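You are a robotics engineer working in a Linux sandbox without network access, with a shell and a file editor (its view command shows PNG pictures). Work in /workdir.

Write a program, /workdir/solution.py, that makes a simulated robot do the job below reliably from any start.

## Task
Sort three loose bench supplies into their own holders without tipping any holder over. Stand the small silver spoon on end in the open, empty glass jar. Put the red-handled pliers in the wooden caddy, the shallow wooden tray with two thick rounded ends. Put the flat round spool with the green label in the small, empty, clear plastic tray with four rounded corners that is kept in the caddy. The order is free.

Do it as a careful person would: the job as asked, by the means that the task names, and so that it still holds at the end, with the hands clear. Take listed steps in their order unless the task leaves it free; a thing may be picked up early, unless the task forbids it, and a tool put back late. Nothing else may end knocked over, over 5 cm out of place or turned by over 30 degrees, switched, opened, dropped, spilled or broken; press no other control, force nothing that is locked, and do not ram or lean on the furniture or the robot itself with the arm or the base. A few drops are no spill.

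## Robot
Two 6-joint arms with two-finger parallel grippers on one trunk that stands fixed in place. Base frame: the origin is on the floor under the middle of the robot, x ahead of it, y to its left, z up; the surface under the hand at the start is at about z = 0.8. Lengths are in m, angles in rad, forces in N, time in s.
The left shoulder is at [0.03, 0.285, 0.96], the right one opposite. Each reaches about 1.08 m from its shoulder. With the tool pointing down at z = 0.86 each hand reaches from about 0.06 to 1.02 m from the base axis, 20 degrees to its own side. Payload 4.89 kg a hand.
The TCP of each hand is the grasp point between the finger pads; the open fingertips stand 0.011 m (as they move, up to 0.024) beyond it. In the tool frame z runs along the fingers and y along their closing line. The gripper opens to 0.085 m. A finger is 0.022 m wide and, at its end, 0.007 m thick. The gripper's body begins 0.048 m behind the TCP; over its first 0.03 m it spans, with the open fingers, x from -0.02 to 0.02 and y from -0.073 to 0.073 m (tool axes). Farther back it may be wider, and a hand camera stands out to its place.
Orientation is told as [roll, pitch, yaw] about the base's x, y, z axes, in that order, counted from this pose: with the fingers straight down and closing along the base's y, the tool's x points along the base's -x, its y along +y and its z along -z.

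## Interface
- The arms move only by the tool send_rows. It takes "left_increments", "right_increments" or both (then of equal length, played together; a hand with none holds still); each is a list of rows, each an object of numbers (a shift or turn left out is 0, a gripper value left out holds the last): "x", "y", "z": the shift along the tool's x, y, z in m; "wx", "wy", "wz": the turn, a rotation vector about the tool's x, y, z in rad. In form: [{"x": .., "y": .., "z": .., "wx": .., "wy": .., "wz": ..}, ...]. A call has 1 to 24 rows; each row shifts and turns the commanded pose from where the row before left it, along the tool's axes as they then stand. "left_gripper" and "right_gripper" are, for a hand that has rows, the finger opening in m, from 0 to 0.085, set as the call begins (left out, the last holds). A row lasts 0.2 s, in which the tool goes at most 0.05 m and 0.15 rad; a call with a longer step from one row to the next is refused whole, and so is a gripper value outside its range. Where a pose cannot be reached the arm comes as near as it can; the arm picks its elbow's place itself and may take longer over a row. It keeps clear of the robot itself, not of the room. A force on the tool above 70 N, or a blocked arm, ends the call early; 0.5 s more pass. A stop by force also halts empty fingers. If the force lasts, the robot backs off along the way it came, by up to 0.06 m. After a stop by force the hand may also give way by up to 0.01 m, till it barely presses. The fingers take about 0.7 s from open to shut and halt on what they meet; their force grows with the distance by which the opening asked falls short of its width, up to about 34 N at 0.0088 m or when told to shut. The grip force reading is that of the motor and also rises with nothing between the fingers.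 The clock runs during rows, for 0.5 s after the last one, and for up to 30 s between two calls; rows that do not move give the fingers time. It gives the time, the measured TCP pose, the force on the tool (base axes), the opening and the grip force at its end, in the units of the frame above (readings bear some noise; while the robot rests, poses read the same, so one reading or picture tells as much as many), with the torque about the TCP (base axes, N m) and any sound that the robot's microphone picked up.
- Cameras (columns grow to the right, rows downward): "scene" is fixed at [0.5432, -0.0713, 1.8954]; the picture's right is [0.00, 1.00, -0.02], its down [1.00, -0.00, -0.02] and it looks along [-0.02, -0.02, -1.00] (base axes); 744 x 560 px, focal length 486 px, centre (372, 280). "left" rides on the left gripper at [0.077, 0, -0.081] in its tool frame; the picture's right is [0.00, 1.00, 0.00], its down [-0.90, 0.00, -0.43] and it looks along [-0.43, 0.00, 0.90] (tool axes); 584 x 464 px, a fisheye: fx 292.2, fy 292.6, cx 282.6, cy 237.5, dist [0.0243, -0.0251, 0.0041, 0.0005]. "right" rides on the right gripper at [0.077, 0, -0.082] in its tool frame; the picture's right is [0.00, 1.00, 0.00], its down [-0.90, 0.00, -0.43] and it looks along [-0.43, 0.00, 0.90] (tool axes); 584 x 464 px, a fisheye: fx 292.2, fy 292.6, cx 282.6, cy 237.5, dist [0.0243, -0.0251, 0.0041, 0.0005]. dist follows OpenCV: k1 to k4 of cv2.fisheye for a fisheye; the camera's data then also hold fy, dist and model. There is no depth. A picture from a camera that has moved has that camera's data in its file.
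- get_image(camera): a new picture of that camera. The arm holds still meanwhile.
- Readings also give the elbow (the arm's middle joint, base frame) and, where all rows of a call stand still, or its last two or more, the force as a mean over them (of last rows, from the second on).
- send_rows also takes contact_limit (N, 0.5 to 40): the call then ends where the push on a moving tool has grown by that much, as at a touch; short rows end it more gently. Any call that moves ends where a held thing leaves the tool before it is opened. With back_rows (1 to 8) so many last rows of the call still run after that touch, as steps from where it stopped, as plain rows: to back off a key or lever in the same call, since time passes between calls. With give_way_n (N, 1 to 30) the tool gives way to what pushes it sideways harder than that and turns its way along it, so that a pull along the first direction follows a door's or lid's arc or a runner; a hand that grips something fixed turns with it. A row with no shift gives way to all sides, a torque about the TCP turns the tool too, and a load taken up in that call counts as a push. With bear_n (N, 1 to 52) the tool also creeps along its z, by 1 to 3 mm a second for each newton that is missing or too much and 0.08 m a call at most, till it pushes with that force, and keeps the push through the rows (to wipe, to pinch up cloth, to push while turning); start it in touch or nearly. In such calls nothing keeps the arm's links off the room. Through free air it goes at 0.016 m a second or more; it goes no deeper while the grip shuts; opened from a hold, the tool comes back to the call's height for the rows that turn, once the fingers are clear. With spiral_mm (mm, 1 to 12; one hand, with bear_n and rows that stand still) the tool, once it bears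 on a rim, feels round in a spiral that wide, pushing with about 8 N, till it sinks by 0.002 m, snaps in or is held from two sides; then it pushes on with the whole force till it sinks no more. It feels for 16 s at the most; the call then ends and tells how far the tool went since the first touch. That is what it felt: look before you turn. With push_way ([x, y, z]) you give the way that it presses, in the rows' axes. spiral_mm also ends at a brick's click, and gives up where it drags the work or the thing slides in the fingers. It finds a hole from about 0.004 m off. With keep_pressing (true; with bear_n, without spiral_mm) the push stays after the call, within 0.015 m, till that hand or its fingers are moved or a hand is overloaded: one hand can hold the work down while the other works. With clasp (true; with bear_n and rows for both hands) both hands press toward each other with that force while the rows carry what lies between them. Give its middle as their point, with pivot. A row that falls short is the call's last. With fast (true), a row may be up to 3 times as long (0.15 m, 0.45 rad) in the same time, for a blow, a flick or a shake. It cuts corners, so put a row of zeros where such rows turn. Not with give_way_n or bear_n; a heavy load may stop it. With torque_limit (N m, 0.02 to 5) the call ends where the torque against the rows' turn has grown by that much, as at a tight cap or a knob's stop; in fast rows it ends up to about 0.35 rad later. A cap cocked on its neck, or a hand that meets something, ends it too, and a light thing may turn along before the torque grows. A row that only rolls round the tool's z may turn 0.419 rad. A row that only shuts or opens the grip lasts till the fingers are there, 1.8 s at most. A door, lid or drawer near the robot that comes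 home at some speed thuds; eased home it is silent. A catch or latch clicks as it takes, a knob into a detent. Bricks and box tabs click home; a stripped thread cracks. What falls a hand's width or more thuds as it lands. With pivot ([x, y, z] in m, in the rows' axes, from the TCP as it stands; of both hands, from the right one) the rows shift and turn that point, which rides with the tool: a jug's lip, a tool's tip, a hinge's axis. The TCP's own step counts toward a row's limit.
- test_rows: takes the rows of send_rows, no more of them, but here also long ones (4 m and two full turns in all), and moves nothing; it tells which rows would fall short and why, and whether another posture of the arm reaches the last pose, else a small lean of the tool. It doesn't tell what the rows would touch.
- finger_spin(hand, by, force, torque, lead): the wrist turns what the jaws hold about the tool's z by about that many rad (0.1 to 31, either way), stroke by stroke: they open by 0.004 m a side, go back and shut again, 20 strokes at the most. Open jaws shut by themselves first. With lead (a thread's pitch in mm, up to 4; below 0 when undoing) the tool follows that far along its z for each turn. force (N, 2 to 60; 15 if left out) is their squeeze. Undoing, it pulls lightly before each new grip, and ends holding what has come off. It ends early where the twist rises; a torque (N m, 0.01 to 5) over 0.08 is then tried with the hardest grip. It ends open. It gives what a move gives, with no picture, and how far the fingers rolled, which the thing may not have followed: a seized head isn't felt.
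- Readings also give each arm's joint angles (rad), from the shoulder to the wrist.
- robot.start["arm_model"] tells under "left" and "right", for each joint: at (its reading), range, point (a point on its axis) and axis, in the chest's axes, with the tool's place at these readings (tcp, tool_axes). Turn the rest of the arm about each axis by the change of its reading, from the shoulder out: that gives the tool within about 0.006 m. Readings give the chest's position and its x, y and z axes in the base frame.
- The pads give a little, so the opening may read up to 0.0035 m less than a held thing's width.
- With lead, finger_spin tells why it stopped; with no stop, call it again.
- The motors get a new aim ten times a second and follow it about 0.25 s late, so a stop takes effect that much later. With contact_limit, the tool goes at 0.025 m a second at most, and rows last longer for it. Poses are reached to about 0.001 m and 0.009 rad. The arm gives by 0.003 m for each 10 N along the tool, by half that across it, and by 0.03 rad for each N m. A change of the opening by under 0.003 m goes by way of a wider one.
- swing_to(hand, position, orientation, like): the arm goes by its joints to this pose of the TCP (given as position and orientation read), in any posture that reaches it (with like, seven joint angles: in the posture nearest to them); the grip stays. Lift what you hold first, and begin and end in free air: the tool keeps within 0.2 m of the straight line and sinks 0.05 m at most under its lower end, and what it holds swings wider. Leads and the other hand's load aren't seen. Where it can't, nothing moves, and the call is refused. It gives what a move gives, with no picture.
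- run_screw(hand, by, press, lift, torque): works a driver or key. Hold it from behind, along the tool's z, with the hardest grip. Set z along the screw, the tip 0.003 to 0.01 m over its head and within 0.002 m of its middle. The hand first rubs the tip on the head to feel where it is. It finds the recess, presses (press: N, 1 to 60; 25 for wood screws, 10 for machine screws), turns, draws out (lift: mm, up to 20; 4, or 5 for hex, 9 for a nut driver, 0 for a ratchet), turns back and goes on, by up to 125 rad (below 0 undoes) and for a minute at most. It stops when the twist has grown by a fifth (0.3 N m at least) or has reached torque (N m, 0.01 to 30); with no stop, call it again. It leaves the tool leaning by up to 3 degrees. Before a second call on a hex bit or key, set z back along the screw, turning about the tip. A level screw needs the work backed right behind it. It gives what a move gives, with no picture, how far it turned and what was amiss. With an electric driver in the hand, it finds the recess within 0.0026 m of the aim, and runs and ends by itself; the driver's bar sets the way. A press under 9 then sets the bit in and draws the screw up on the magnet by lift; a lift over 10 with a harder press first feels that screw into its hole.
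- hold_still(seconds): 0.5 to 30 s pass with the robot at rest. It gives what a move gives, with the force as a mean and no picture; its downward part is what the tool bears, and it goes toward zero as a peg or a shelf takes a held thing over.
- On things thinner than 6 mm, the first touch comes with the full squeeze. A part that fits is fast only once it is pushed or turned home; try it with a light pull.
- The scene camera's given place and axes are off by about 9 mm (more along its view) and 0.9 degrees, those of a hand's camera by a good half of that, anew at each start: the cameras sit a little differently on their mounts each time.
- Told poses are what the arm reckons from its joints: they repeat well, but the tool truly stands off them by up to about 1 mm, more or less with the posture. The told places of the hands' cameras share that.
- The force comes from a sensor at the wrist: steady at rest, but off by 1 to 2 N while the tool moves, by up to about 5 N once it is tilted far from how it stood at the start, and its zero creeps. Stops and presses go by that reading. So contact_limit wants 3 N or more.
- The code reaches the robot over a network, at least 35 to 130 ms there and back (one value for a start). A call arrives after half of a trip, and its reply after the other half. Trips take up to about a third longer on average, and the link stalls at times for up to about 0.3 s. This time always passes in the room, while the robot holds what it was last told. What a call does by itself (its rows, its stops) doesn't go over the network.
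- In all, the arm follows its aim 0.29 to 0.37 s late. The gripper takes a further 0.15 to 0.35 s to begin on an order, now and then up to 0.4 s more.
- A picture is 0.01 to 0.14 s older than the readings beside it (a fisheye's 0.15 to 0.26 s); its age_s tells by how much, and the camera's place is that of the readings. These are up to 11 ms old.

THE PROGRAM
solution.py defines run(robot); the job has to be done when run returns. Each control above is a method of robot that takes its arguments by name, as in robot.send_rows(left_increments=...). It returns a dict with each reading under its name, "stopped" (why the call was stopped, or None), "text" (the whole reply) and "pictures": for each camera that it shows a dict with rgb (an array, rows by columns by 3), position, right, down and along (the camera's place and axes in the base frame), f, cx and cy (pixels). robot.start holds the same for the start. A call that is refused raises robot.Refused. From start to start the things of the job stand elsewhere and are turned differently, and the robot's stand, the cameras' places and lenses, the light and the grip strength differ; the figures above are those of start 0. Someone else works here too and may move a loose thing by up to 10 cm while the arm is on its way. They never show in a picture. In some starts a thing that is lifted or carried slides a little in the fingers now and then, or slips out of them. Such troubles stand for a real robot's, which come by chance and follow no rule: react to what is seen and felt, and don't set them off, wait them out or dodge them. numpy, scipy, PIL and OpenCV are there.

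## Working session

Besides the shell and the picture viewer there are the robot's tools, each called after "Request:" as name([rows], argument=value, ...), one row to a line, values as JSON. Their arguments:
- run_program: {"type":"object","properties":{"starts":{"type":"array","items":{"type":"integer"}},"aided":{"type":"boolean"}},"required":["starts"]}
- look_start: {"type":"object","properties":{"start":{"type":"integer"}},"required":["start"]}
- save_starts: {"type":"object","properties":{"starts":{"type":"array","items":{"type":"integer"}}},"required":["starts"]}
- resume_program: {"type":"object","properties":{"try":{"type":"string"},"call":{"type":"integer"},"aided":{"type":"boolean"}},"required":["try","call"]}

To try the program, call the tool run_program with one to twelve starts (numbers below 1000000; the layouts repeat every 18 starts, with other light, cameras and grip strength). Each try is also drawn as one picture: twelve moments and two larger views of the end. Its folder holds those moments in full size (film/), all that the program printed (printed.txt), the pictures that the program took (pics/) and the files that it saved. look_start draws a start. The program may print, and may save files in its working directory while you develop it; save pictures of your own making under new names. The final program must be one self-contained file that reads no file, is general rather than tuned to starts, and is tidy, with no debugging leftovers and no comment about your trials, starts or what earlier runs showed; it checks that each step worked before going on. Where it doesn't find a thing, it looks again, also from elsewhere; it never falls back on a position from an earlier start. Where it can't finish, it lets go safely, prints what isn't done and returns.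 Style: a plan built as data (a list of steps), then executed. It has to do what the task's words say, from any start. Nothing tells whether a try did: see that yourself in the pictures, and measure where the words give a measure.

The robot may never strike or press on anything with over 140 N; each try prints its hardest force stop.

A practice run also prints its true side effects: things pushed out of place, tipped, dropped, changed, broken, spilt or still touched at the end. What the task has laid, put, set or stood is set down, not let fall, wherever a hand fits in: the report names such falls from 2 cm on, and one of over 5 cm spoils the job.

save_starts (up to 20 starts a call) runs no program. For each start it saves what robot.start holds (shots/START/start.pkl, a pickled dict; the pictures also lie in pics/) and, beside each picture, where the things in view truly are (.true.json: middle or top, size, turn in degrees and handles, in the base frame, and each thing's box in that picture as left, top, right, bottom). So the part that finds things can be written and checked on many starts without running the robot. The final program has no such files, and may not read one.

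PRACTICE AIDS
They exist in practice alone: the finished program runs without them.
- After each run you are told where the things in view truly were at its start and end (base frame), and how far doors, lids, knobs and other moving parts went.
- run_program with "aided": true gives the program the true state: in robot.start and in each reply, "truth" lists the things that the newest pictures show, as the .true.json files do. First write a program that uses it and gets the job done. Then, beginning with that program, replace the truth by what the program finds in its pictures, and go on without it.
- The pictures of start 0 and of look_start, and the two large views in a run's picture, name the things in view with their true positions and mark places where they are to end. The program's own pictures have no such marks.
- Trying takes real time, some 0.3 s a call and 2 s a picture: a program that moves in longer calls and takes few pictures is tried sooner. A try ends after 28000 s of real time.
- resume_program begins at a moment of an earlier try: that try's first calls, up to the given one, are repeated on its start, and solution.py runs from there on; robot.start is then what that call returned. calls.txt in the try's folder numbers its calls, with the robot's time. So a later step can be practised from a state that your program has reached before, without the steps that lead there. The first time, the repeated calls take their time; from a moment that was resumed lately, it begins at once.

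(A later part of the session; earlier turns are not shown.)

Request:
run_program(starts=[19,21,22,24,20,28], aided=true)

```text
start 19: the program ran to its end; ended at 342 s after 201 calls; force stops 0; side effects: none; picture: runs/009_start19/film.png
truly, at the start (base frame, m): bead spoon middle [0.455, -0.198, 0.807], turned -13.0 degrees; empty bead jar middle [0.798, -0.191, 0.839], turned 20.0 degrees; pliers middle [0.924, -0.104, 0.808], turned 7.0 degrees; wooden caddy middle [0.571, 0.126, 0.828], turned 83.0 degrees; stretch cord spool middle [0.621, -0.159, 0.806], turned 177.0 degrees; clear spool tray middle [0.623, 0.038, 0.812], turned 83.0 degrees; ultrasonic cleaner plug middle [0.458, -0.3, 0.885], turned 90.0 degrees; ultrasonic cleaner cord middle [0.546, -0.328, 0.811]; cleaner lid middle [0.731, -0.35, 0.916], turned to -0.0 degrees (shut 0.0, open 100.0); beading wire spool middle [0.591, 0.109, 0.812], turned 32.0 degrees; spool plug middle [0.539, 0.085, 0.811], turned 90.0 degrees; glue carton middle [0.651, 0.165, 0.818], turned 83.0 degrees; bead reamer middle [0.616, 0.187, 0.81], turned 82.0 degrees; clear thread spool middle [0.547, 0.038, 0.81], turned 90.0 degrees; tweezer leg middle [0.567, 0.217, 0.809], turned to -0.0 degrees (shut 0.0, open 2.0); steel tweezers middle [0.572, 0.218, 0.806], turned 16.0 degrees
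truly, at the end (base frame, m): bead spoon middle [0.808, -0.193, 0.865], turned 171.0 degrees; empty bead jar middle [0.798, -0.191, 0.839], turned 20.0 degrees; pliers middle [0.511, 0.154, 0.813], turned -97.0 degrees; wooden caddy middle [0.571, 0.126, 0.828], turned 83.0 degrees; stretch cord spool middle [0.624, 0.038, 0.812], turned 30.0 degrees; clear spool tray middle [0.623, 0.038, 0.812], turned 83.0 degrees; ultrasonic cleaner plug middle [0.458, -0.3, 0.885], turned 90.0 degrees; cleaner lid middle [0.731, -0.35, 0.916], turned to -0.0 degrees (shut 0.0, open 100.0); needle case cap middle [0.679, -0.038, 0.818], turned 83.0 degrees; ultrasonic cleaner cord middle [0.546, -0.328, 0.811]; clear thread spool middle [0.547, 0.038, 0.81], turned 90.0 degrees; spool plug middle [0.539, 0.085, 0.811], turned 90.0 degrees; ultrasonic cleaner middle [0.747, -0.35, 0.855], turned 90.0 degrees; UV resin lamp plug middle [0.458, 0.61, 0.885], turned 90.0 degrees; beading wire spool middle [0.591, 0.109, 0.812], turned 32.0 degrees; cleaner start key middle [0.831, -0.35, 0.854], slid to -0.0 (shut 0.0, open 0.002)
truly, parts that move: cleaner lid turns from 0 (shut) to 100 (open) degrees: -0 at the start, -0 to -0 on the way, -0 at the end; tweezer leg turns from 0 (shut) to 2 (open) degrees: -0 at the start, -0 to -0 on the way, 0 at the end; cleaner start key slides from 0 (shut) to 2 (open) mm: -0 at the start, -0 to -0 on the way, -0 at the end
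put the spool in the clear tray: no spool between the fingers

start 21: the program ran to its end; ended at 510 s after 325 calls; force stops 0; side effects: none; picture: runs/009_start21/film.png
truly, at the start (base frame, m): bead spoon middle [0.409, -0.054, 0.807], turned 176.0 degrees; empty bead jar middle [0.62, -0.121, 0.839], turned -15.0 degrees; pliers middle [0.92, -0.079, 0.808], turned 131.0 degrees; wooden caddy middle [0.521, 0.176, 0.828], turned 83.0 degrees; stretch cord spool middle [0.509, -0.159, 0.806], turned -53.0 degrees; clear spool tray middle [0.573, 0.088, 0.812], turned 83.0 degrees; cleaner lid middle [0.681, -0.3, 0.916], turned to -0.0 degrees (shut 0.0, open 100.0); ultrasonic cleaner middle [0.697, -0.3, 0.855], turned 90.0 degrees; ultrasonic cleaner plug middle [0.408, -0.25, 0.885], turned 90.0 degrees; glue carton middle [0.601, 0.215, 0.818], turned 83.0 degrees; small glue bottle middle [0.601, 0.223, 0.815], turned 160.0 degrees; cleaner start key middle [0.781, -0.3, 0.854], slid to -0.0 (shut 0.0, open 0.002); bead reamer middle [0.566, 0.237, 0.81], turned 82.0 degrees; ultrasonic cleaner cord middle [0.496, -0.278, 0.811]; beading wire spool middle [0.541, 0.159, 0.812], turned 32.0 degrees; tweezer leg middle [0.517, 0.267, 0.809], turned to -0.0 degrees (shut 0.0, open 2.0)
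truly, at the end (base frame, m): bead spoon middle [0.604, -0.112, 0.872], turned -24.0 degrees; empty bead jar middle [0.62, -0.121, 0.839], turned -15.0 degrees; pliers middle [0.464, 0.204, 0.813], turned -102.0 degrees; wooden caddy middle [0.521, 0.176, 0.828], turned 83.0 degrees; stretch cord spool middle [0.574, 0.088, 0.812], turned -120.0 degrees; clear spool tray middle [0.574, 0.088, 0.812], turned 83.0 degrees; ultrasonic cleaner plug middle [0.408, -0.25, 0.885], turned 90.0 degrees; cleaner lid middle [0.681, -0.3, 0.916], turned to -0.0 degrees (shut 0.0, open 100.0); ultrasonic cleaner cord middle [0.496, -0.278, 0.811]; ultrasonic cleaner middle [0.697, -0.3, 0.855], turned 90.0 degrees; needle case cap middle [0.629, 0.012, 0.818], turned 83.0 degrees; cleaner start key middle [0.781, -0.3, 0.854], slid to -0.0 (shut 0.0, open 0.002); clear thread spool middle [0.496, 0.089, 0.81], turned 90.0 degrees; UV resin lamp plug middle [0.408, 0.66, 0.885], turned 90.0 degrees; spool plug middle [0.489, 0.135, 0.811], turned 90.0 degrees; beading wire spool middle [0.541, 0.159, 0.812], turned 32.0 degrees
truly, parts that move: cleaner lid turns from 0 (shut) to 100 (open) degrees: -0 at the start, -0 to -0 on the way, -0 at the end; cleaner start key slides from 0 (shut) to 2 (open) mm: -0 at the start, -0 to -0 on the way, -0 at the end; tweezer leg turns from 0 (shut) to 2 (open) degrees: -0 at the start, -0 to 1.6 on the way, 0.1 at the end; felt polishing wheel turns from -3600 (shut) to 3600 (open) degrees: -3600 at the start, -3600 to -3600 on the way, -3600 at the end
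put the spool in the clear tray: no spool between the fingers
put the spool in the clear tray: the spool does not get past the tray's rim
put the spool in the clear tray: the hand met something on its way
put the spool in the clear tray: the hand met something on its way
put the spool in the clear tray: the hand met something on its way

start 22: the program ran to its end; ended at 392 s after 208 calls; force stops 0; side effects: none; picture: runs/009_start22/film.png
truly, at the start (base frame, m): bead spoon middle [0.275, -0.148, 0.807], turned -42.0 degrees; empty bead jar middle [0.411, -0.181, 0.839], turned 0.0 degrees; pliers middle [0.754, -0.071, 0.808], turned -21.0 degrees; wooden caddy middle [0.371, 0.176, 0.828], turned 83.0 degrees; stretch cord spool middle [0.453, -0.09, 0.806], turned -138.0 degrees; clear spool tray middle [0.423, 0.088, 0.812], turned 83.0 degrees; cleaner lid middle [0.531, -0.3, 0.916], turned to -0.0 degrees (shut 0.0, open 100.0); teardrop blank middle [0.608, 0.165, 0.812], turned 28.0 degrees; tangle of chain middle [0.588, 0.167, 0.807], turned 90.0 degrees; leaf charm middle [0.572, 0.204, 0.812], turned 94.0 degrees; tangle of chain middle [0.57, 0.191, 0.807], turned 90.0 degrees; tangle of findings middle [0.6, 0.185, 0.807], turned 90.0 degrees; needle case cap middle [0.479, 0.012, 0.818], turned 83.0 degrees; tangle of chain middle [0.634, 0.167, 0.807], turned 90.0 degrees; tangle of findings middle [0.569, 0.229, 0.807], turned 90.0 degrees; glue carton middle [0.451, 0.215, 0.818], turned 83.0 degrees
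truly, at the end (base frame, m): bead spoon middle [0.42, -0.187, 0.865], turned 149.0 degrees; empty bead jar middle [0.411, -0.181, 0.839], turned 0.0 degrees; pliers middle [0.314, 0.204, 0.813], turned -98.0 degrees; wooden caddy middle [0.371, 0.175, 0.828], turned 83.0 degrees; stretch cord spool middle [0.422, 0.088, 0.812], turned 107.0 degrees; clear spool tray middle [0.423, 0.088, 0.812], turned 83.0 degrees; cleaner lid middle [0.531, -0.3, 0.916], turned to -0.0 degrees (shut 0.0, open 100.0); cleaner start key middle [0.631, -0.3, 0.854], slid to -0.0 (shut 0.0, open 0.002); ultrasonic cleaner middle [0.547, -0.3, 0.855], turned 90.0 degrees; needle case cap middle [0.479, 0.012, 0.818], turned 83.0 degrees; ultrasonic cleaner plug middle [0.258, -0.25, 0.885], turned 90.0 degrees; silver cuff middle [0.778, -0.235, 0.816], turned 0.0 degrees; ultrasonic cleaner cord middle [0.346, -0.278, 0.811]; long packet of beads middle [0.697, 0.039, 0.803], turned 93.0 degrees; repair tray middle [0.8, -0.3, 0.807], turned 90.0 degrees; UV lamp start key middle [0.53, 0.695, 0.892], slid to -0.0 (shut 0.0, open 0.002)
truly, parts that move: cleaner lid turns from 0 (shut) to 100 (open) degrees: -0 at the start, -0 to -0 on the way, -0 at the end; cleaner start key slides from 0 (shut) to 2 (open) mm: -0 at the start, -0 to -0 on the way, -0 at the end; UV lamp start key slides from 0 (shut) to 2 (open) mm: -0 at the start, -0 to -0 on the way, -0 at the end; tweezer leg turns from 0 (shut) to 2 (open) degrees: -0 at the start, -0 to 1.3 on the way, 0.1 at the end
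put the pliers in the caddy: no pliers between the fingers

start 24: the program ran to its end; ended at 402 s after 231 calls; force stops 0; side effects: none; picture: runs/009_start24/film.png
truly, at the start (base frame, m): bead spoon middle [0.48, -0.1, 0.807], turned 90.0 degrees; empty bead jar middle [0.646, -0.158, 0.839], turned 33.0 degrees; pliers middle [0.966, -0.103, 0.808], turned 146.0 degrees; wooden caddy middle [0.571, 0.176, 0.828], turned 83.0 degrees; stretch cord spool middle [0.554, -0.146, 0.806], turned -100.0 degrees; clear spool tray middle [0.623, 0.088, 0.812], turned 83.0 degrees; ultrasonic cleaner plug middle [0.458, -0.25, 0.885], turned 90.0 degrees; glue carton middle [0.651, 0.215, 0.818], turned 83.0 degrees; bead reamer middle [0.616, 0.237, 0.81], turned 82.0 degrees; tweezer leg middle [0.567, 0.267, 0.809], turned to -0.0 degrees (shut 0.0, open 2.0); beading wire spool middle [0.591, 0.159, 0.812], turned 32.0 degrees; steel tweezers middle [0.572, 0.268, 0.806], turned 16.0 degrees; spool plug middle [0.539, 0.135, 0.811], turned 90.0 degrees; cleaner lid middle [0.731, -0.3, 0.916], turned to -0.0 degrees (shut 0.0, open 100.0); clear thread spool middle [0.547, 0.088, 0.81], turned 90.0 degrees; marked zip packet middle [0.744, 0.281, 0.817], turned 136.0 degrees
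truly, at the end (base frame, m): bead spoon middle [0.652, -0.166, 0.865], turned 131.0 degrees; empty bead jar middle [0.646, -0.158, 0.839], turned 33.0 degrees; pliers middle [0.509, 0.206, 0.813], turned -97.0 degrees; wooden caddy middle [0.57, 0.174, 0.828], turned 83.0 degrees; stretch cord spool middle [0.622, 0.087, 0.812], turned -13.0 degrees; clear spool tray middle [0.622, 0.086, 0.812], turned 83.0 degrees; ultrasonic cleaner plug middle [0.458, -0.25, 0.885], turned 90.0 degrees; cleaner lid middle [0.731, -0.3, 0.916], turned to -0.0 degrees (shut 0.0, open 100.0); ultrasonic cleaner cord middle [0.546, -0.278, 0.811]; needle case cap middle [0.677, 0.01, 0.818], turned 83.0 degrees; ultrasonic cleaner middle [0.747, -0.3, 0.855], turned 90.0 degrees; clear thread spool middle [0.545, 0.087, 0.81], turned 90.0 degrees; cleaner start key middle [0.831, -0.3, 0.854], slid to -0.0 (shut 0.0, open 0.002); spool plug middle [0.538, 0.134, 0.811], turned 90.0 degrees; UV resin lamp plug middle [0.458, 0.66, 0.885], turned 90.0 degrees; beading wire spool middle [0.59, 0.157, 0.812], turned 32.0 degrees
truly, parts that move: tweezer leg turns from 0 (shut) to 2 (open) degrees: -0 at the start, -0 to 0.9 on the way, 0 at the end; cleaner lid turns from 0 (shut) to 100 (open) degrees: -0 at the start, -0 to -0 on the way, -0 at the end; cleaner start key slides from 0 (shut) to 2 (open) mm: -0 at the start, -0 to -0 on the way, -0 at the end
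stand the spoon in the jar: the spoon slipped out of the fingers

start 20: the program ran to its end; ended at 640 s after 348 calls; force stops 0; side effects: none; picture: runs/009_start20/film.png
truly, at the start (base frame, m): bead spoon middle [0.288, -0.143, 0.807], turned 116.0 degrees; empty bead jar middle [0.471, -0.133, 0.839], turned -52.0 degrees; pliers middle [0.802, -0.052, 0.808], turned 8.0 degrees; wooden caddy middle [0.371, 0.176, 0.828], turned 83.0 degrees; stretch cord spool middle [0.581, -0.124, 0.806], turned -77.0 degrees; clear spool tray middle [0.423, 0.088, 0.812], turned 83.0 degrees; cleaner lid middle [0.531, -0.3, 0.916], turned to -0.0 degrees (shut 0.0, open 100.0); cleaner start key middle [0.631, -0.3, 0.854], slid to -0.0 (shut 0.0, open 0.002); ultrasonic cleaner middle [0.547, -0.3, 0.855], turned 90.0 degrees; water jug middle [0.68, -0.48, 0.872], turned -180.0 degrees; silver cuff middle [0.778, -0.235, 0.816], turned 0.0 degrees; leaf charm middle [0.572, 0.204, 0.812], turned 94.0 degrees; head pin middle [0.583, 0.204, 0.813], turned -61.0 degrees; teardrop blank middle [0.608, 0.165, 0.812], turned 28.0 degrees; tangle of chain middle [0.588, 0.168, 0.807], turned 90.0 degrees; tangle of chain middle [0.57, 0.191, 0.807], turned 90.0 degrees
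truly, at the end (base frame, m): bead spoon middle [0.48, -0.138, 0.865], turned 151.0 degrees; empty bead jar middle [0.471, -0.133, 0.839], turned -52.0 degrees; pliers middle [0.306, 0.169, 0.813], turned -101.0 degrees; wooden caddy middle [0.371, 0.175, 0.828], turned 83.0 degrees; stretch cord spool middle [0.422, 0.089, 0.812], turned -67.0 degrees; clear spool tray middle [0.422, 0.087, 0.812], turned 83.0 degrees; cleaner lid middle [0.531, -0.3, 0.916], turned to -0.0 degrees (shut 0.0, open 100.0); cleaner start key middle [0.631, -0.3, 0.854], slid to -0.0 (shut 0.0, open 0.002); ultrasonic cleaner middle [0.547, -0.3, 0.855], turned 90.0 degrees; needle case cap middle [0.479, 0.012, 0.818], turned 83.0 degrees; ultrasonic cleaner plug middle [0.258, -0.25, 0.885], turned 90.0 degrees; silver cuff middle [0.778, -0.235, 0.816], turned 0.0 degrees; ultrasonic cleaner cord middle [0.346, -0.278, 0.811]; long packet of beads middle [0.701, 0.039, 0.803], turned 90.0 degrees; repair tray middle [0.8, -0.3, 0.807], turned 90.0 degrees; UV lamp start key middle [0.53, 0.695, 0.892], slid to -0.0 (shut 0.0, open 0.002)
truly, parts that move: cleaner lid turns from 0 (shut) to 100 (open) degrees: -0 at the start, -0 to -0 on the way, -0 at the end; cleaner start key slides from 0 (shut) to 2 (open) mm: -0 at the start, -0 to -0 on the way, -0 at the end; UV lamp start key slides from 0 (shut) to 2 (open) mm: -0 at the start, -0 to -0 on the way, -0 at the end; tweezer leg turns from 0 (shut) to 2 (open) degrees: -0 at the start, -0 to -0 on the way, -0 at the end
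put the spool in the clear tray: no spool between the fingers
put the pliers in the caddy: the pliers slipped out of the fingers
put the pliers in the caddy: the pliers slipped out of the fingers
put the pliers in the caddy: the pliers slipped out of the fingers
put the pliers in the caddy: the pliers slipped out of the fingers
put the pliers in the caddy: the pliers slipped out of the fingers
stand the spoon in the jar: the spoon slipped out of the fingers

start 28: the program ran to its end; ended at 334 s after 185 calls; force stops 0; side effects: none; picture: runs/009_start28/film.png
truly, at the start (base frame, m): bead spoon middle [0.331, -0.139, 0.807], turned -60.0 degrees; empty bead jar middle [0.613, -0.164, 0.839], turned -93.0 degrees; pliers middle [0.619, -0.062, 0.808], turned -6.0 degrees; wooden caddy middle [0.371, 0.176, 0.828], turned 83.0 degrees; stretch cord spool middle [0.491, -0.158, 0.806], turned 46.0 degrees; clear spool tray middle [0.423, 0.088, 0.812], turned 83.0 degrees; cleaner lid middle [0.531, -0.3, 0.916], turned to -0.0 degrees (shut 0.0, open 100.0); ultrasonic cleaner middle [0.547, -0.3, 0.855], turned 90.0 degrees; square glass bead middle [0.604, 0.307, 0.826], turned 164.0 degrees; ultrasonic cleaner plug middle [0.258, -0.25, 0.885], turned 90.0 degrees; cleaner start key middle [0.631, -0.3, 0.854], slid to -0.0 (shut 0.0, open 0.002); marked zip packet middle [0.544, 0.281, 0.817], turned 136.0 degrees; leaf charm middle [0.572, 0.204, 0.812], turned 94.0 degrees; bead box lid middle [0.618, 0.338, 0.824], turned to 180.0 degrees (shut 0.0, open 180.0); tangle of findings middle [0.569, 0.229, 0.807], turned 90.0 degrees; tangle of findings middle [0.598, 0.227, 0.807], turned 90.0 degrees
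truly, at the end (base frame, m): bead spoon middle [0.627, -0.175, 0.872], turned 147.0 degrees; empty bead jar middle [0.613, -0.164, 0.839], turned -94.0 degrees; pliers middle [0.309, 0.198, 0.813], turned -118.0 degrees; wooden caddy middle [0.371, 0.175, 0.828], turned 83.0 degrees; stretch cord spool middle [0.423, 0.088, 0.812], turned 29.0 degrees; clear spool tray middle [0.423, 0.088, 0.812], turned 83.0 degrees; cleaner lid middle [0.531, -0.3, 0.916], turned to -0.0 degrees (shut 0.0, open 100.0); cleaner start key middle [0.631, -0.3, 0.854], slid to -0.0 (shut 0.0, open 0.002); ultrasonic cleaner middle [0.547, -0.3, 0.855], turned 90.0 degrees; needle case cap middle [0.478, 0.012, 0.818], turned 83.0 degrees; ultrasonic cleaner plug middle [0.258, -0.25, 0.885], turned 90.0 degrees; silver cuff middle [0.778, -0.235, 0.816], turned 0.0 degrees; ultrasonic cleaner cord middle [0.346, -0.278, 0.811]; long packet of beads middle [0.697, 0.039, 0.803], turned 93.0 degrees; repair tray middle [0.8, -0.3, 0.807], turned 90.0 degrees; UV lamp start key middle [0.53, 0.695, 0.892], slid to -0.0 (shut 0.0, open 0.002)
truly, parts that move: cleaner lid turns from 0 (shut) to 100 (open) degrees: -0 at the start, -0 to -0 on the way, -0 at the end; cleaner start key slides from 0 (shut) to 2 (open) mm: -0 at the start, -0 to -0 on the way, -0 at the end; bead box lid turns from 0 (shut) to 180 (open) degrees: 180 at the start, 180 to 180 on the way, 180 at the end; felt polishing wheel turns from -3600 (shut) to 3600 (open) degrees: -3600 at the start, -3600 to -3600 on the way, -3600 at the end; UV lamp start key slides from 0 (shut) to 2 (open) mm: -0 at the start, -0 to -0 on the way, -0 at the end; tweezer leg turns from 0 (shut) to 2 (open) degrees: -0 at the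 start, -0 to -0 on the way, -0 at the end
```

```bash
cd /workdir; awk '/== fetch \[.spool/{f=1} /== fetch \[.pliers/{f=0} f' runs/009_start21/log.txt | grep -v "^  look" | grep -v "^  move . [0-9]*  \[.*t [0-9.]*  *$" | sed -e 's/ err \[\([^]]*\)\] \[[^]]*\]/ err [\1]/' -e 's/stopped in row \([0-9]*\) (right hand): the force on the tool changed.*/TOUCH/' -e 's/  */ /g' | grep -v "touch .*t [0-9.]* *$" | cut -c1-170 | head -90
```

```text
== fetch ['spool', 'tray']
 grasp options 171 direct 1.4 any 0.0
 grasp spool 0.0 [ 0. 0. 22.6] [-180. 0. -110.] 0.083 True
 find spool 1 [(0.71, '[ 509.7 -158.9 800. ] [ 0. 0. -0.]')] [0.71, 0.67, 0.08, 0.07, 0.06] moved 0.7
 TRUE spool (0.455, -0.163, 0.806) -53.0 0 (0.8, 0.812) in tool [23. 50. 17.]
 bottom 0.05 [-13.9 5.6 0. ] [0. 0. 0.]
!! no spool between the fingers
== fetch ['spool', 'tray']
 propped [(0.66, '[ 455.7 -163.1 798.6] [-0.1 -0.3 2.5]')]
 find spool 2 [(0.65, '[ 456.2 -162.9 800. ] [ 0. 0. -0.]')] [0.65, 0.07, 0.06, 0.03, 0.01] moved 54.0
 grasp options 81 direct 2.2 any 0.8
 grasp spool 0.0 [ 0. 0. 22.6] [180. 0. 80.] 0.083 True
 find spool 1 [(0.72, '[ 456.1 -163.2 800. ] [ 0. 0. -0.]')] [0.72, 0.68, 0.06, 0.06, 0.05] moved 0.3
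 bottom 0.64 [ 0.1 -0.5 0. ] [0. 0. 0.]
 grip 0 -> 0.064 34.8 F [0.0, 0.2, 0.3] t 148.3 
 TRUE spool (0.456, -0.163, 0.806) -53.0 0 (0.8, 0.812) in tool [-0. -1. 17.]
 taken [ 1.4 -0.5 0. ] [-0. 0. -0.]
 TRUE spool (0.455, -0.164, 0.854) -53.0 0 (0.848, 0.859) in tool [-1. -1. 17.]
 held spool 0.68 0.68 change [ 0. -0.4 -0.4] [-0.4 -0. 0. ]
== carry ['spool', 'tray']
 place 0.7 [572.2 90.9 860. ] [ 0. 0. 42.]
 TRUE spool (0.606, 0.036, 0.884) -10.0 0 (0.878, 0.89) in tool [-0. -0. 17.]
 held spool 0.5 0.57 change [-0.2 -0.5 -1. ] [1.1 0.5 0. ]
 find tray 1 [(0.48, '[573.8 88.8 805. ] [ 0. 0. 83.9]')] [0.48, 0.47, 0.22, 0.19, 0.17] moved 3.1
== seat_spool ['spool', 'tray']
 place 1.1 [573.8 88.8 860. ] [ 0. 0. 42.]
 TRUE spool (0.573, 0.088, 0.841) -8.0 0 (0.836, 0.847) in tool [-1. -0. 12.]
 held spool 0.15 0.68 change [-0. -0.4 6.2] [ 0.2 0.6 -0. ]
 under tray 0.27 [1.9 1.3 0. ] [ 0. 0. -0.5]
 TRUE spool (0.572, 0.089, 0.826) -7.0 1 (0.82, 0.833) in tool [-1. -0. 12.]
 held spool 0.69 0.7 change [0.2 0.2 0.4] [-0.1 -0.3 -0. ]
 depth -0.0022 -0.0021 short 0.0 [-0.1 -0.4 15.2] [ 0.1 0.1 -41.5]
 TRUE spool (0.569, 0.089, 0.835) -8.0 1 (0.828, 0.842) in tool [-1. -2. 11.]
 held spool 0.69 0.7 change [0. 0.4 0.5] [0.2 0.2 0. ]
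 under tray 0.36 [-1.4 1.8 0. ] [ 0. 0. -0.2]
 TRUE spool (0.569, 0.089, 0.826) -8.0 1 (0.82, 0.832) in tool [-0. -1. 12.]
 held spool 0.7 0.7 change [0.1 0.3 0.5] [ 0.1 -0.1 -0. ]
 depth -0.0019 -0.0017 short 0.0 [ 0.1 2.4 14.8] [ 0.1 0.1 -42. ]
 TRUE spool (0.574, 0.088, 0.836) -7.0 1 (0.829, 0.842) in tool [-1. -1. 11.]
 held spool 0.69 0.69 change [-0. 0.3 0.3] [ 0.1 0.2 -0. ]
 under tray 0.37 [-1.5 -1.6 0. ] [ 0. 0. -0.3]
 TRUE spool (0.574, 0.089, 0.827) -8.0 1 (0.821, 0.834) in tool [-1. -1. 11.]
 held spool 0.69 0.7 change [-0.1 0.4 0.4] [ 0. -0.5 -0. ]
 depth -0.0031 -0.003 short 0.0 [ 0.7 -2.5 16.1] [ 0.1 0.1 -42. ]
 TRUE spool (0.572, 0.091, 0.835) -8.0 1 (0.828, 0.841) in tool [-1. -1. 11.]
 held spool 0.69 0.69 change [-0. 0.3 0.3] [ 0.1 0.1 -0. ]
 under tray 0.35 [2.2 1.7 0. ] [ 0. 0. -1.6]
 TRUE spool (0.572, 0.09, 0.827) -8.0 1 (0.821, 0.833) in tool [-1. -1. 11.]
 held spool 0.69 0.69 change [0.1 0.4 0.5] [ 0.1 -0.1 -0. ]
 depth -0.0027 -0.0026 short 0.0 [ 1.9 -0.1 15.7] [ 0.1 0.1 -42. ]
 TRUE spool (0.571, 0.087, 0.835) -8.0 1 (0.829, 0.842) in tool [-1. -1. 12.]
 held spool 0.69 0.69 change [-0. 0.3 0.4] [0.1 0.1 0. ]
 under tray 0.33 [-1.1 1.6 0. ] [0. 0. 0.]
 TRUE spool (0.571, 0.085, 0.827) -7.0 1 (0.82, 0.833) in tool [-1. -1. 11.]
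 held spool 0.69 0.7 change [0.2 0.3 0.4] [-0. -0.3 -0. ]
 depth -0.0024 -0.002 short 0.0 [-3.5 0.2 15.2] [ -0.3 -0.1 -41.6]
 TRUE spool (0.572, 0.089, 0.835) -7.0 1 (0.829, 0.842) in tool [-1. -1. 11.]
 held spool 0.69 0.69 change [0. 0.4 0.5] [ 0.2 -0. 0. ]
 under tray 0.37 [-1.3 1.6 0. ] [ 0. 0. -0.4]
 TRUE spool (0.572, 0.088, 0.826) -7.0 1 (0.82, 0.833) in tool [-1. -1. 12.]
 held spool 0.7 0.7 change [0.1 0.2 0.3] [-0. -0.1 -0. ]
 depth -0.0021 -0.0017 short 0.0 [-0.2 -0.3 14.9] [ 0.2 -0.2 -41.6]
 aside [ 500.4 -133. 800. ] [ 0. 0. 151.2]
 TRUE spool (0.499, -0.134, 0.852) 102.0 1 (0.845, 0.858) in tool [-1. 1. 7.]
 held spool 0.23 0.59 change [-0.2 -0. 3.8] [-0.3 0.3 -0. ]
 move r 9 touch [ 0.4999 -0.1356 0.8193] err [-0. -0.1 2.6] w 0.0636 F [0.3, -0.1, 1.5] t 220.2 TOUCH
 grip 0.0786 -> 0.0792 0.0 F [-0.1, -0.4, 0.9] t 221.5 
!! the spool does not get past the tray's rim
== fetch ['spool', 'tray']
 grasp options 250 direct 1.9 any 0.0
 grasp spool 0.0 [ 0. 0. 22.6] [ 180. 0. -130.] 0.083 True
 TRUE spool (0.5, -0.134, 0.806) 101.0 0 (0.8, 0.812) in tool [ 1. -1. 87.]
 find spool 1 [(0.74, '[ 500.7 -133.9 800. ] [0. 0. 0.]')] [0.74, 0.7, 0.08, 0.07, 0.07] moved 0.7
 bottom 0.67 [ 0. -0.3 0. ] [ 0. 0. -0.]
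 grip 0 -> 0.064 34.7 F [0.5, -1.3, 3.3] t 238.9 
 TRUE spool (0.499, -0.134, 0.806) 101.0 0 (0.8, 0.812) in tool [ 1. 1. 17.]
 taken [-0.5 -0.5 0. ] [-0. 0. 0.]
 TRUE spool (0.5, -0.133, 0.86) 101.0 1 (0.854, 0.866) in tool [ 0. 1. 11.]
 held spool 0.12 0.61 change [0.6 0.8 6.1] [ 0.1 -0.9 -0. ]
== carry ['spool', 'tray']
 place 2.7 [573.8 88.8 860. ] [ 0. 0. -108.]
 TRUE spool (0.607, 0.032, 0.894) -7.0 1 (0.887, 0.901) in tool [ 1. -1. 5.]
 held spool 0.18 0.57 change [0.5 0.7 5.3] [ 1. -0.7 0. ]
 find tray 1 [(0.56, '[573.9 88.7 805. ] [ 0. 0. 83.5]')] [0.56, 0.52, 0.23, 0.19, 0.18] moved 0.4
== seat_spool ['spool', 'tray']
 place 2.3 [573.9 88.7 860. ] [ 0. 0. -108.]
 TRUE spool (0.573, 0.09, 0.836) -7.0 1 (0.83, 0.842) in tool [ 1. -0. 5.]
 held spool 0.69 0.7 change [0. 0.1 0.4] [ 0.9 -0.7 0. ]
 under tray 0.3 [-1. 1.5 0. ] [0. 0. 0.2]
 move r 2 touch [0.5727 0.0889 0.8366] err [-0.5 -0.2 3.7] w 0.0636 F [-0.4, 0.5, 1.9] t 259.5 TOUCH
```

```bash
cd /workdir; cat > lg.sh <<'E'
#!/bin/bash
# condensed log: lg.sh RUN [pattern]
grep -v "^  look" runs/$1/log.txt | grep -v "^  move . [0-9]*  \[.*t [0-9.]*  *$" | grep -v "^  move .* touch .*t [0-9.]*  *$" | sed -e 's/ err \[\([^]]*\)\] \[[^]]*\]/ err [\1]/' -e 's/stopped in row \([0-9]*\) (right hand): the force on the tool changed.*/TOUCH/' -e 's/stopped in row \([0-9]*\) (right hand): the held thing left.*/LEFT row \1/' -e 's/  */ /g' -e "s/\[ /[/g" -e 's/ \]/]/g' -e 's/-0\. /0 /g' -e 's/\([0-9]\)\. /\1 /g' | grep -- "${2:-.}" | cut -c1-150
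E
./lg.sh 009_start21 "TRUE\|!!\|grip\|depth\|== seat\|== lay\|== stand" | tail -n +30 | head -42; echo; ./lg.sh 009_start20 "TRUE\|!!\|grip 0 \|LEFT\|== seat\|== lay\|== stand\|gaping\|grasp [ps]" 
```

```text
 grip 0 -> 0.064 34.7 F [0.5, -1.3, 3.3] t 238.9 
 TRUE spool (0.499, -0.134, 0.806) 101.0 0 (0.8, 0.812) in tool [1 1 17.]
 TRUE spool (0.5, -0.133, 0.86) 101.0 1 (0.854, 0.866) in tool [0 1 11.]
 TRUE spool (0.607, 0.032, 0.894) -7.0 1 (0.887, 0.901) in tool [1 -1 5.]
== seat_spool ['spool', 'tray']
 TRUE spool (0.573, 0.09, 0.836) -7.0 1 (0.83, 0.842) in tool [1 0 5.]
!! the hand met something on its way
 TRUE spool (0.608, 0.03, 0.894) -7.0 0 (0.888, 0.899) in tool [0 -1 4.]
== seat_spool ['spool', 'tray']
 TRUE spool (0.573, 0.089, 0.836) -7.0 0 (0.83, 0.842) in tool [0 -1 5.]
!! the hand met something on its way
 TRUE spool (0.608, 0.031, 0.893) -7.0 0 (0.887, 0.898) in tool [1 -1 5.]
== seat_spool ['spool', 'tray']
 TRUE spool (0.572, 0.088, 0.836) -7.0 0 (0.83, 0.842) in tool [0 -1 5.]
!! the hand met something on its way
 TRUE spool (0.487, -0.124, 0.847) 24.0 0 (0.841, 0.853) in tool [1 -1 5.]
 TRUE tray (0.574, 0.088, 0.812) 83.0 0 (0.805, 0.818) in tool [18 227 42.]
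 grip 0.0786 -> 0.0792 0.1 F [-0.4, -0.2, 0.6] t 302.4 
 TRUE spool (0.488, -0.124, 0.806) 24.0 0 (0.8, 0.812) in tool [272 -331 39.]
 grip 0 -> 0.0508 34.9 F [1.6, 0.0, 3.4] t 334.6 
 TRUE pliers (0.921, -0.077, 0.808) 132.0 1 (0.798, 0.817) in tool [2 8 16.]
 TRUE pliers (0.915, -0.072, 0.854) 132.0 1 (0.844, 0.863) in tool [2 7 16.]
== lay_pliers ['pliers', 'caddy']
 TRUE pliers (0.464, 0.203, 0.861) -102.0 1 (0.852, 0.87) in tool [2 9 16.]
 grip 0.0608 -> 0.0611 0.1 F [-0.4, -0.4, 0.9] t 356.4 
 TRUE pliers (0.464, 0.204, 0.813) -102.0 2 (0.802, 0.824) in tool [21 6 139.]
 grip 0 -> 0.0076 34.7 F [-0.5, -1.0, 2.4] t 385.5 
 TRUE spoon (0.409, -0.054, 0.807) 176.0 1 (0.8, 0.814) in tool [20 0 24.]
 TRUE spoon (0.419, -0.055, 0.854) 176.0 1 (0.846, 0.861) in tool [20 0 23.]
 TRUE spoon (0.655, -0.085, 0.927) -29.0 25 (0.89, 0.963) in tool [19 0 23.]
== stand_spoon ['spoon', 'jar']
 TRUE spoon (0.609, -0.115, 0.96) -25.0 77 (0.89, 1.03) in tool [19 1 24.]
 TRUE spoon (0.609, -0.114, 0.878) -24.0 78 (0.808, 0.948) in tool [17 0 24.]
 grip 0.0196 -> 0.0199 0.0 F [-2.7, -1.1, 1.6] t 414.7 
 TRUE spoon (0.604, -0.112, 0.872) -24.0 77 (0.802, 0.942) in tool [78 -41 104.]
 grip 0 -> 0.0636 35.0 F [-0.7, -0.5, 0.8] t 446.4 
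 TRUE spool (0.488, -0.124, 0.854) 24.0 0 (0.848, 0.86) in tool [1 0 16.]
 TRUE spool (0.529, 0.042, 0.883) -120.0 0 (0.878, 0.889) in tool [0 0 17.]
== seat_spool ['spool', 'tray']
 TRUE spool (0.573, 0.089, 0.834) -119.0 2 (0.827, 0.841) in tool [1 -1 18.]
 TRUE spool (0.574, 0.088, 0.819) -120.0 1 (0.813, 0.825) in tool [0 0 18.]
 depth 0.0057 0.0058 short 0.0 [-1.1 -0.5 7.2] [0.1 0.1 132.7]

 grasp spool 0.0 [0 0 22.6] [180 0 -160.] 0.083 True
 TRUE spool (0.66, -0.186, 0.806) -79.0 0 (0.8, 0.812) in tool [-53 -84 17.]
!! no spool between the fingers
 grasp spool 0.0 [0 0 22.6] [180 0 110.] 0.083 True
 grip 0 -> 0.0639 32.5 F [-0.3, 0.6, 2.8] t 143.7 
 TRUE spool (0.659, -0.186, 0.806) -79.0 0 (0.8, 0.812) in tool [0 0 17.]
 TRUE spool (0.659, -0.186, 0.853) -79.0 0 (0.847, 0.859) in tool [0 1 17.]
 TRUE spool (0.461, 0.037, 0.893) -67.0 1 (0.886, 0.899) in tool [1 1 17.]
== seat_spool ['spool', 'tray']
 TRUE spool (0.422, 0.089, 0.835) -67.0 1 (0.829, 0.842) in tool [0 1 17.]
 TRUE spool (0.422, 0.089, 0.821) -67.0 1 (0.814, 0.828) in tool [0 1 18.]
 TRUE caddy (0.371, 0.175, 0.828) 83.0 0 (0.8, 0.856) in tool [-7 92 74.]
 TRUE spool (0.422, 0.089, 0.812) -67.0 0 (0.806, 0.818) in tool [28 1 100.]
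 TRUE tray (0.422, 0.087, 0.812) 83.0 0 (0.805, 0.818) in tool [30 0 100.]
 grasp pliers 0.5 [2 0 21.7] [180 0 180.] 0.068 True
 grip 0 -> 0.0497 32.4 F [-0.3, -0.2, 2.4] t 208.3 
 TRUE pliers (0.802, -0.051, 0.808) 8.0 1 (0.798, 0.817) in tool [2 -7 14.]
 TRUE pliers (0.802, -0.052, 0.855) 8.0 1 (0.845, 0.864) in tool [2 -8 14.]
== lay_pliers ['pliers', 'caddy']
 move r 21 [0.6601 0.0276 0.8892] err [340.2 -171.1 13.7] w 0.0 F [0.9, -0.2, -1.1] t 219.5 LEFT row 9
!! the pliers slipped out of the fingers
 TRUE pliers (0.762, -0.028, 0.808) 6.0 1 (0.798, 0.817) in tool [-30 -107 130.]
 grasp pliers 0.0 [2 0 21.7] [180 0 -0.] 0.068 True
 grip 0 -> 0.0465 31.8 F [0.9, 4.7, 7.0] t 263.8 
 TRUE pliers (0.762, -0.029, 0.808) 6.0 1 (0.798, 0.817) in tool [0 9 26.]
 move r 5 [0.7579 -0.0169 0.8406] err [3.1 -6.1 -39.6] w 0.0 F [0.1, 0.0, -0.7] t 266.2 LEFT row 4
!! the pliers slipped out of the fingers
 TRUE pliers (0.763, -0.033, 0.808) 6.0 1 (0.798, 0.817) in tool [16 -11 146.]
 grasp pliers 0.0 [2 0 21.7] [180 0 -0.] 0.068 True
 grip 0 -> 0.0504 32.8 F [-3.7, 3.7, 10.9] t 313.2 
 TRUE pliers (0.762, -0.03, 0.808) 7.0 1 (0.798, 0.817) in tool [2 7 20.]
 move r 5 [0.7607 -0.0256 0.8697] err [0.3 -1.6 -6.1] w 0.0 F [0.0, 0.3, -0.4] t 316.9 LEFT row 5
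!! the pliers slipped out of the fingers
 TRUE pliers (0.762, -0.032, 0.808) 8.0 1 (0.798, 0.817) in tool [16 -7 145.]
 grasp pliers 0.0 [2 0 21.7] [180 0 -0.] 0.068 True
 grip 0 -> 0.0499 32.4 F [-4.1, 4.9, 11.9] t 361.7 
 TRUE pliers (0.761, -0.029, 0.808) 8.0 1 (0.798, 0.817) in tool [0 7 20.]
 TRUE pliers (0.765, -0.046, 0.808) 12.0 1 (0.798, 0.817) in tool [2 22 62.]
== lay_pliers ['pliers', 'caddy']
 move r 21 [0.7597 -0.0246 0.8697] err [454.1 -183.9 -11.1] w 0.0 F [0.0, 0.3, -0.3] t 369.6 LEFT row 1
!! the pliers slipped out of the fingers
 grasp pliers 0.5 [2 0 21.7] [180 0 180.] 0.068 True
 grip 0 -> 0.0492 32.7 F [-0.6, -0.1, 2.6] t 409.5 
 TRUE pliers (0.765, -0.045, 0.808) 12.0 1 (0.798, 0.817) in tool [2 -7 14.]
 move r 5 [0.7648 -0.038 0.8695] err [-0.7 -0.1 -1.] w 0.0 F [0.0, 1.0, -1.0] t 413.1 LEFT row 5
!! the pliers slipped out of the fingers
 grasp spoon 9.4 [10.4 0 27.] [180 16 -0.] 0.024 False
 TRUE pliers (0.768, -0.047, 0.808) 16.0 1 (0.798, 0.817) in tool [-132 472 127.]
 grip 0 -> 0.0064 31.8 F [0.1, 0.6, 0.2] t 432.1 
 TRUE spoon (0.288, -0.143, 0.807) 117.0 1 (0.8, 0.814) in tool [-3 0 22.]
 move r 5 [0.2771 -0.1235 0.8729] err [-0.7 -0.4 -0.4] w 0.0 F [-0.4, 0.4, -1.3] t 435.5 LEFT row 5
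!! the spoon slipped out of the fingers
 TRUE spoon (0.288, -0.143, 0.807) 116.0 5 (0.799, 0.815) in tool [22 -10 145.]
 grasp spoon 9.4 [10.4 0 27.] [180 16 -0.] 0.024 False
 grip 0 -> 0.0064 31.4 F [-0.2, 0.6, 0.6] t 468.6 
 TRUE spoon (0.288, -0.143, 0.807) 117.0 5 (0.799, 0.815) in tool [-5 0 22.]
 TRUE spoon (0.283, -0.132, 0.853) 116.0 3 (0.843, 0.863) in tool [-6 1 23.]
 TRUE spoon (0.337, -0.122, 0.847) 137.0 2 (0.838, 0.855) in tool [-6 1 22.]
 grasp spoon 0.7 [-21.8 0 27.1] [180 -19 -0.] 0.024 True
 TRUE spoon (0.338, -0.122, 0.807) 137.0 0 (0.8, 0.814) in tool [16 0 97.]
 grip 0 -> 0.0076 32.9 F [-1.0, -0.5, 0.3] t 503.5 
 TRUE spoon (0.349, -0.133, 0.852) 137.0 0 (0.845, 0.859) in tool [15 1 26.]
 TRUE spoon (0.446, -0.176, 0.926) 149.0 28 (0.886, 0.965) in tool [15 1 26.]
== stand_spoon ['spoon', 'jar']
 TRUE spoon (0.485, -0.14, 0.96) 151.0 77 (0.89, 1.029) in tool [14 0 27.]
 TRUE spoon (0.485, -0.139, 0.876) 151.0 77 (0.806, 0.945) in tool [15 1 26.]
 TRUE spoon (0.48, -0.138, 0.865) 151.0 62 (0.799, 0.931) in tool [71 -63 108.]
 grasp pliers 5.5 [-42 0 20.9] [180 0 180.] 0.063 True
 grip 0 -> 0.0552 32.8 F [-0.5, 0.5, 3.6] t 588.4 
 TRUE pliers (0.768, -0.047, 0.808) 17.0 1 (0.798, 0.817) in tool [-42 -7 13.]
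 TRUE pliers (0.767, -0.047, 0.855) 17.0 1 (0.846, 0.864) in tool [-41 -7 14.]
== lay_pliers ['pliers', 'caddy']
 TRUE pliers (0.306, 0.169, 0.861) -101.0 1 (0.852, 0.87) in tool [-40 -6 14.]
 TRUE pliers (0.306, 0.169, 0.813) -101.0 1 (0.803, 0.822) in tool [19 7 137.]
```

```bash
cd /workdir; ./lg.sh 009_start20 | awk '/== lay_pliers/{f=1} /== fetch \[.spoon/{f=0} f' | head -56; grep -n "LEFT\|left the tool" -B3 runs/009_start24/log.txt | cut -c1-170; ./lg.sh 009_start22 | awk '/== fetch \[.pliers/{f=1} /== lay/{f=0} f'
```

```text
== lay_pliers ['pliers', 'caddy']
 place 6.0 [319.7 200.6 805.] [0 0 -91.7]
 move r 21 [0.6601 0.0276 0.8892] err [340.2 -171.1 13.7] w 0.0 F [0.9, -0.2, -1.1] t 219.5 LEFT row 9
!! the pliers slipped out of the fingers
== fetch ['pliers', 'caddy']
 TRUE pliers (0.762, -0.028, 0.808) 6.0 1 (0.798, 0.817) in tool [-30 -107 130.]
 propped [(0.48, '[758.1 -20.5 806.6] [-7.8 -3.9 6.9]')]
 find pliers 2 [(0.44, '[758.1 -20.5 806.6] [-7.8 -3.9 6.9]')] [0.44, 0.43, 0.27, 0.26, 0.23, 0.2, 0.18] moved 143.3
 grasp options 240 direct 8.5 any 2.0
 grasp pliers 0.0 [2 0 21.7] [180 0 -0.] 0.068 True
 find pliers 1 [(0.64, '[760.7 -21.8 807.] [-7.7 -4 6.]')] [0.64, 0.46, 0.35, 0.23, 0.21] moved 4.0
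 bottom 0.49 [1 -1 -0.] [0 0 -0.7]
 move r 2 touch [0.7591 -0.0182 0.8297] err [-0.4 0 1.3] w 0.0681 F [0.4, 0.4, 0.9] t 261.6 TOUCH
 grip 0 -> 0.0465 31.8 F [0.9, 4.7, 7.0] t 263.8 
 TRUE pliers (0.762, -0.029, 0.808) 6.0 1 (0.798, 0.817) in tool [0 9 26.]
 taken [0 -1.2 0.] [0 0 -0.4]
 move r 5 [0.7579 -0.0169 0.8406] err [3.1 -6.1 -39.6] w 0.0 F [0.1, 0.0, -0.7] t 266.2 LEFT row 4
!! the pliers slipped out of the fingers
== fetch ['pliers', 'caddy']
 TRUE pliers (0.763, -0.033, 0.808) 6.0 1 (0.798, 0.817) in tool [16 -11 146.]
 propped [(0.53, '[759.3 -26.3 809.8] [-6.3 -5.7 6.5]')]
 find pliers 2 [(0.5, '[760.5 -26.5 800.] [0 0 5.3]')] [0.5, 0.49, 0.25, 0.24, 0.22, 0.21, 0.2] moved 5.8
 grasp options 266 direct 9.0 any 2.7
 grasp pliers 0.0 [2 0 21.7] [180 0 -0.] 0.068 True
 find pliers 1 [(0.51, '[756.1 -26 800.] [0 0 7.2]')] [0.51, 0.47, 0.22, 0.22, 0.18] moved 5.9
 move r 4 touch [0.7603 -0.0261 0.8237] err [0 -0.1 2.] w 0.0688 F [-0.3, -0.3, 1.2] t 308.7 TOUCH
 bottom 0.48 [-3.1 0.5 0.] [0 0 1.1]
 grip 0 -> 0.0504 32.8 F [-3.7, 3.7, 10.9] t 313.2 
 TRUE pliers (0.762, -0.03, 0.808) 7.0 1 (0.798, 0.817) in tool [2 7 20.]
 taken [0 3.4 -0.] [0 0 1.4]
 move r 5 [0.7607 -0.0256 0.8697] err [0.3 -1.6 -6.1] w 0.0 F [0.0, 0.3, -0.4] t 316.9 LEFT row 5
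!! the pliers slipped out of the fingers
== fetch ['pliers', 'caddy']
 TRUE pliers (0.762, -0.032, 0.808) 8.0 1 (0.798, 0.817) in tool [16 -7 145.]
 propped [(0.53, '[757.6 -24.8 813.1] [-5.5 -8.7 8.3]')]
 find pliers 2 [(0.5, '[758.8 -25.2 800.] [0 0 6.9]')] [0.5, 0.49, 0.25, 0.24, 0.22, 0.21] moved 1.2
 grasp options 266 direct 8.1 any 1.8
 grasp pliers 0.0 [2 0 21.7] [180 0 -0.] 0.068 True
 find pliers 1 [(0.5, '[755.6 -24.3 800.] [0 0 8.6]')] [0.5, 0.46, 0.22, 0.22, 0.19] moved 5.0
 move r 4 touch [0.7587 -0.0241 0.8239] err [-0.4 0.3 2.2] w 0.0681 F [0.0, -0.1, 1.2] t 357.4 TOUCH
 bottom 0.47 [-2.3 0.4 0.] [0 0 0.8]
 grip 0 -> 0.0499 32.4 F [-4.1, 4.9, 11.9] t 361.7 
 TRUE pliers (0.761, -0.029, 0.808) 8.0 1 (0.798, 0.817) in tool [0 7 20.]
 taken [0 2.7 0.] [0 0 0.9]
 TRUE pliers (0.765, -0.046, 0.808) 12.0 1 (0.798, 0.817) in tool [2 22 62.]
 held pliers -0.02 0.25 change [15.5 -11.4 -12.1] [-3.1 2.9 1.2]
== lay_pliers ['pliers', 'caddy']
 place 1.0 [307.1 161.8 805.] [0 0 -101.7]
 move r 21 [0.7597 -0.0246 0.8697] err [454.1 -183.9 -11.1] w 0.0 F [0.0, 0.3, -0.3] t 369.6 LEFT row 1
!! the pliers slipped out of the fingers
== fetch ['pliers', 'caddy']
 propped [(0.54, '[761.3 -39.3 811.] [-10.1 -6.6 12.4]')]
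 find pliers 2 [(0.51, '[762.1 -38.5 800.] [0 0 12.5]')] [0.51, 0.5, 0.24, 0.24, 0.22, 0.21] moved 21.0
 grasp options 159 direct 13.0 any 6.5
 grasp pliers 0.5 [2 0 21.7] [180 0 180.] 0.068 True
 find pliers 1 [(0.58, '[765.1 -38.1 800.] [0 0 12.5]')] [0.58, 0.54, 0.23, 0.23, 0.22] moved 3.0
188- taken [-0.3 -0.2  0. ] [-0.   0.  -0.6]
189-  move r 5  [ 0.5474 -0.1082  0.8723] err [-0.7 -0.2 -0.1] [-0.001 -0.     0.001] w 0.0 F [-0.8, 0.7, 1.7] t 299.8  
190-!! the spoon slipped out of the fingers
191:  move r 6  [ 0.5476 -0.1082  0.8724] err [-21.1  -8.1 -66.1] [-0.     0.001  0.   ] w 0.0 F [-0.7, 1.1, 1.2] t 300.5 stopped in row 1 (right hand): the held thing le
== fetch ['pliers', 'caddy']
 grasp options 340 direct 4.4 any 0.2
 grasp pliers 0.0 [2 0 21.7] [180 0 -0.] 0.068 True
 find pliers 1 [(0.54, '[753.5 -64.6 800.] [0 0 -21.7]')] [0.54, 0.5, 0.24, 0.22, 0.17] moved 3.1
 TRUE pliers (0.802, -0.104, 0.808) 41.0 1 (0.798, 0.817) in tool [56 20 13.]
 bottom 0.08 [-6.7 11.2 0.] [0 0 2.9]
!! no pliers between the fingers
== fetch ['pliers', 'caddy']
 propped [(0.27, '[783 -78.5 796.6] [11.8 5.7 14.]')]
 find pliers 2 [(0.25, '[783.4 -79.3 800.] [0 0 15.9]')] [0.25, 0.25, 0.2, 0.16] moved 82.1
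 gaping 0.46 [789.4 -90.1 800.] [0 0 27.9]
 grip 0 -> 0.0489 43.2 F [-1.2, -0.5, 7.4] t 219.8 
 grip 0.071 -> 0.0707 0.0 F [-0.2, -0.5, -0.1] t 221.5 
 grasp options 198 direct 4.5 any 0.3
 grasp pliers 0.0 [2 0 21.7] [180 0 -0.] 0.068 True
 TRUE pliers (0.799, -0.094, 0.808) 29.0 1 (0.798, 0.817) in tool [4 8 83.]
 find pliers 1 [(0.53, '[792.8 -87.4 800.] [0 0 29.6]')] [0.53, 0.49, 0.22, 0.2, 0.18] moved 5.6
 bottom 0.46 [0.2 0.1 0.] [0 0 0.6]
 grip 0 -> 0.0504 42.3 F [-0.1, -0.2, -0.4] t 256.1 
 taken [0 0 0.] [0 0 0.8]
 TRUE pliers (0.799, -0.094, 0.856) 29.0 1 (0.846, 0.865) in tool [2 8 14.]
 held pliers 0.47 0.51 change [2.9 -0.1 0.9] [-0.2 -1.7 -0.3]
```

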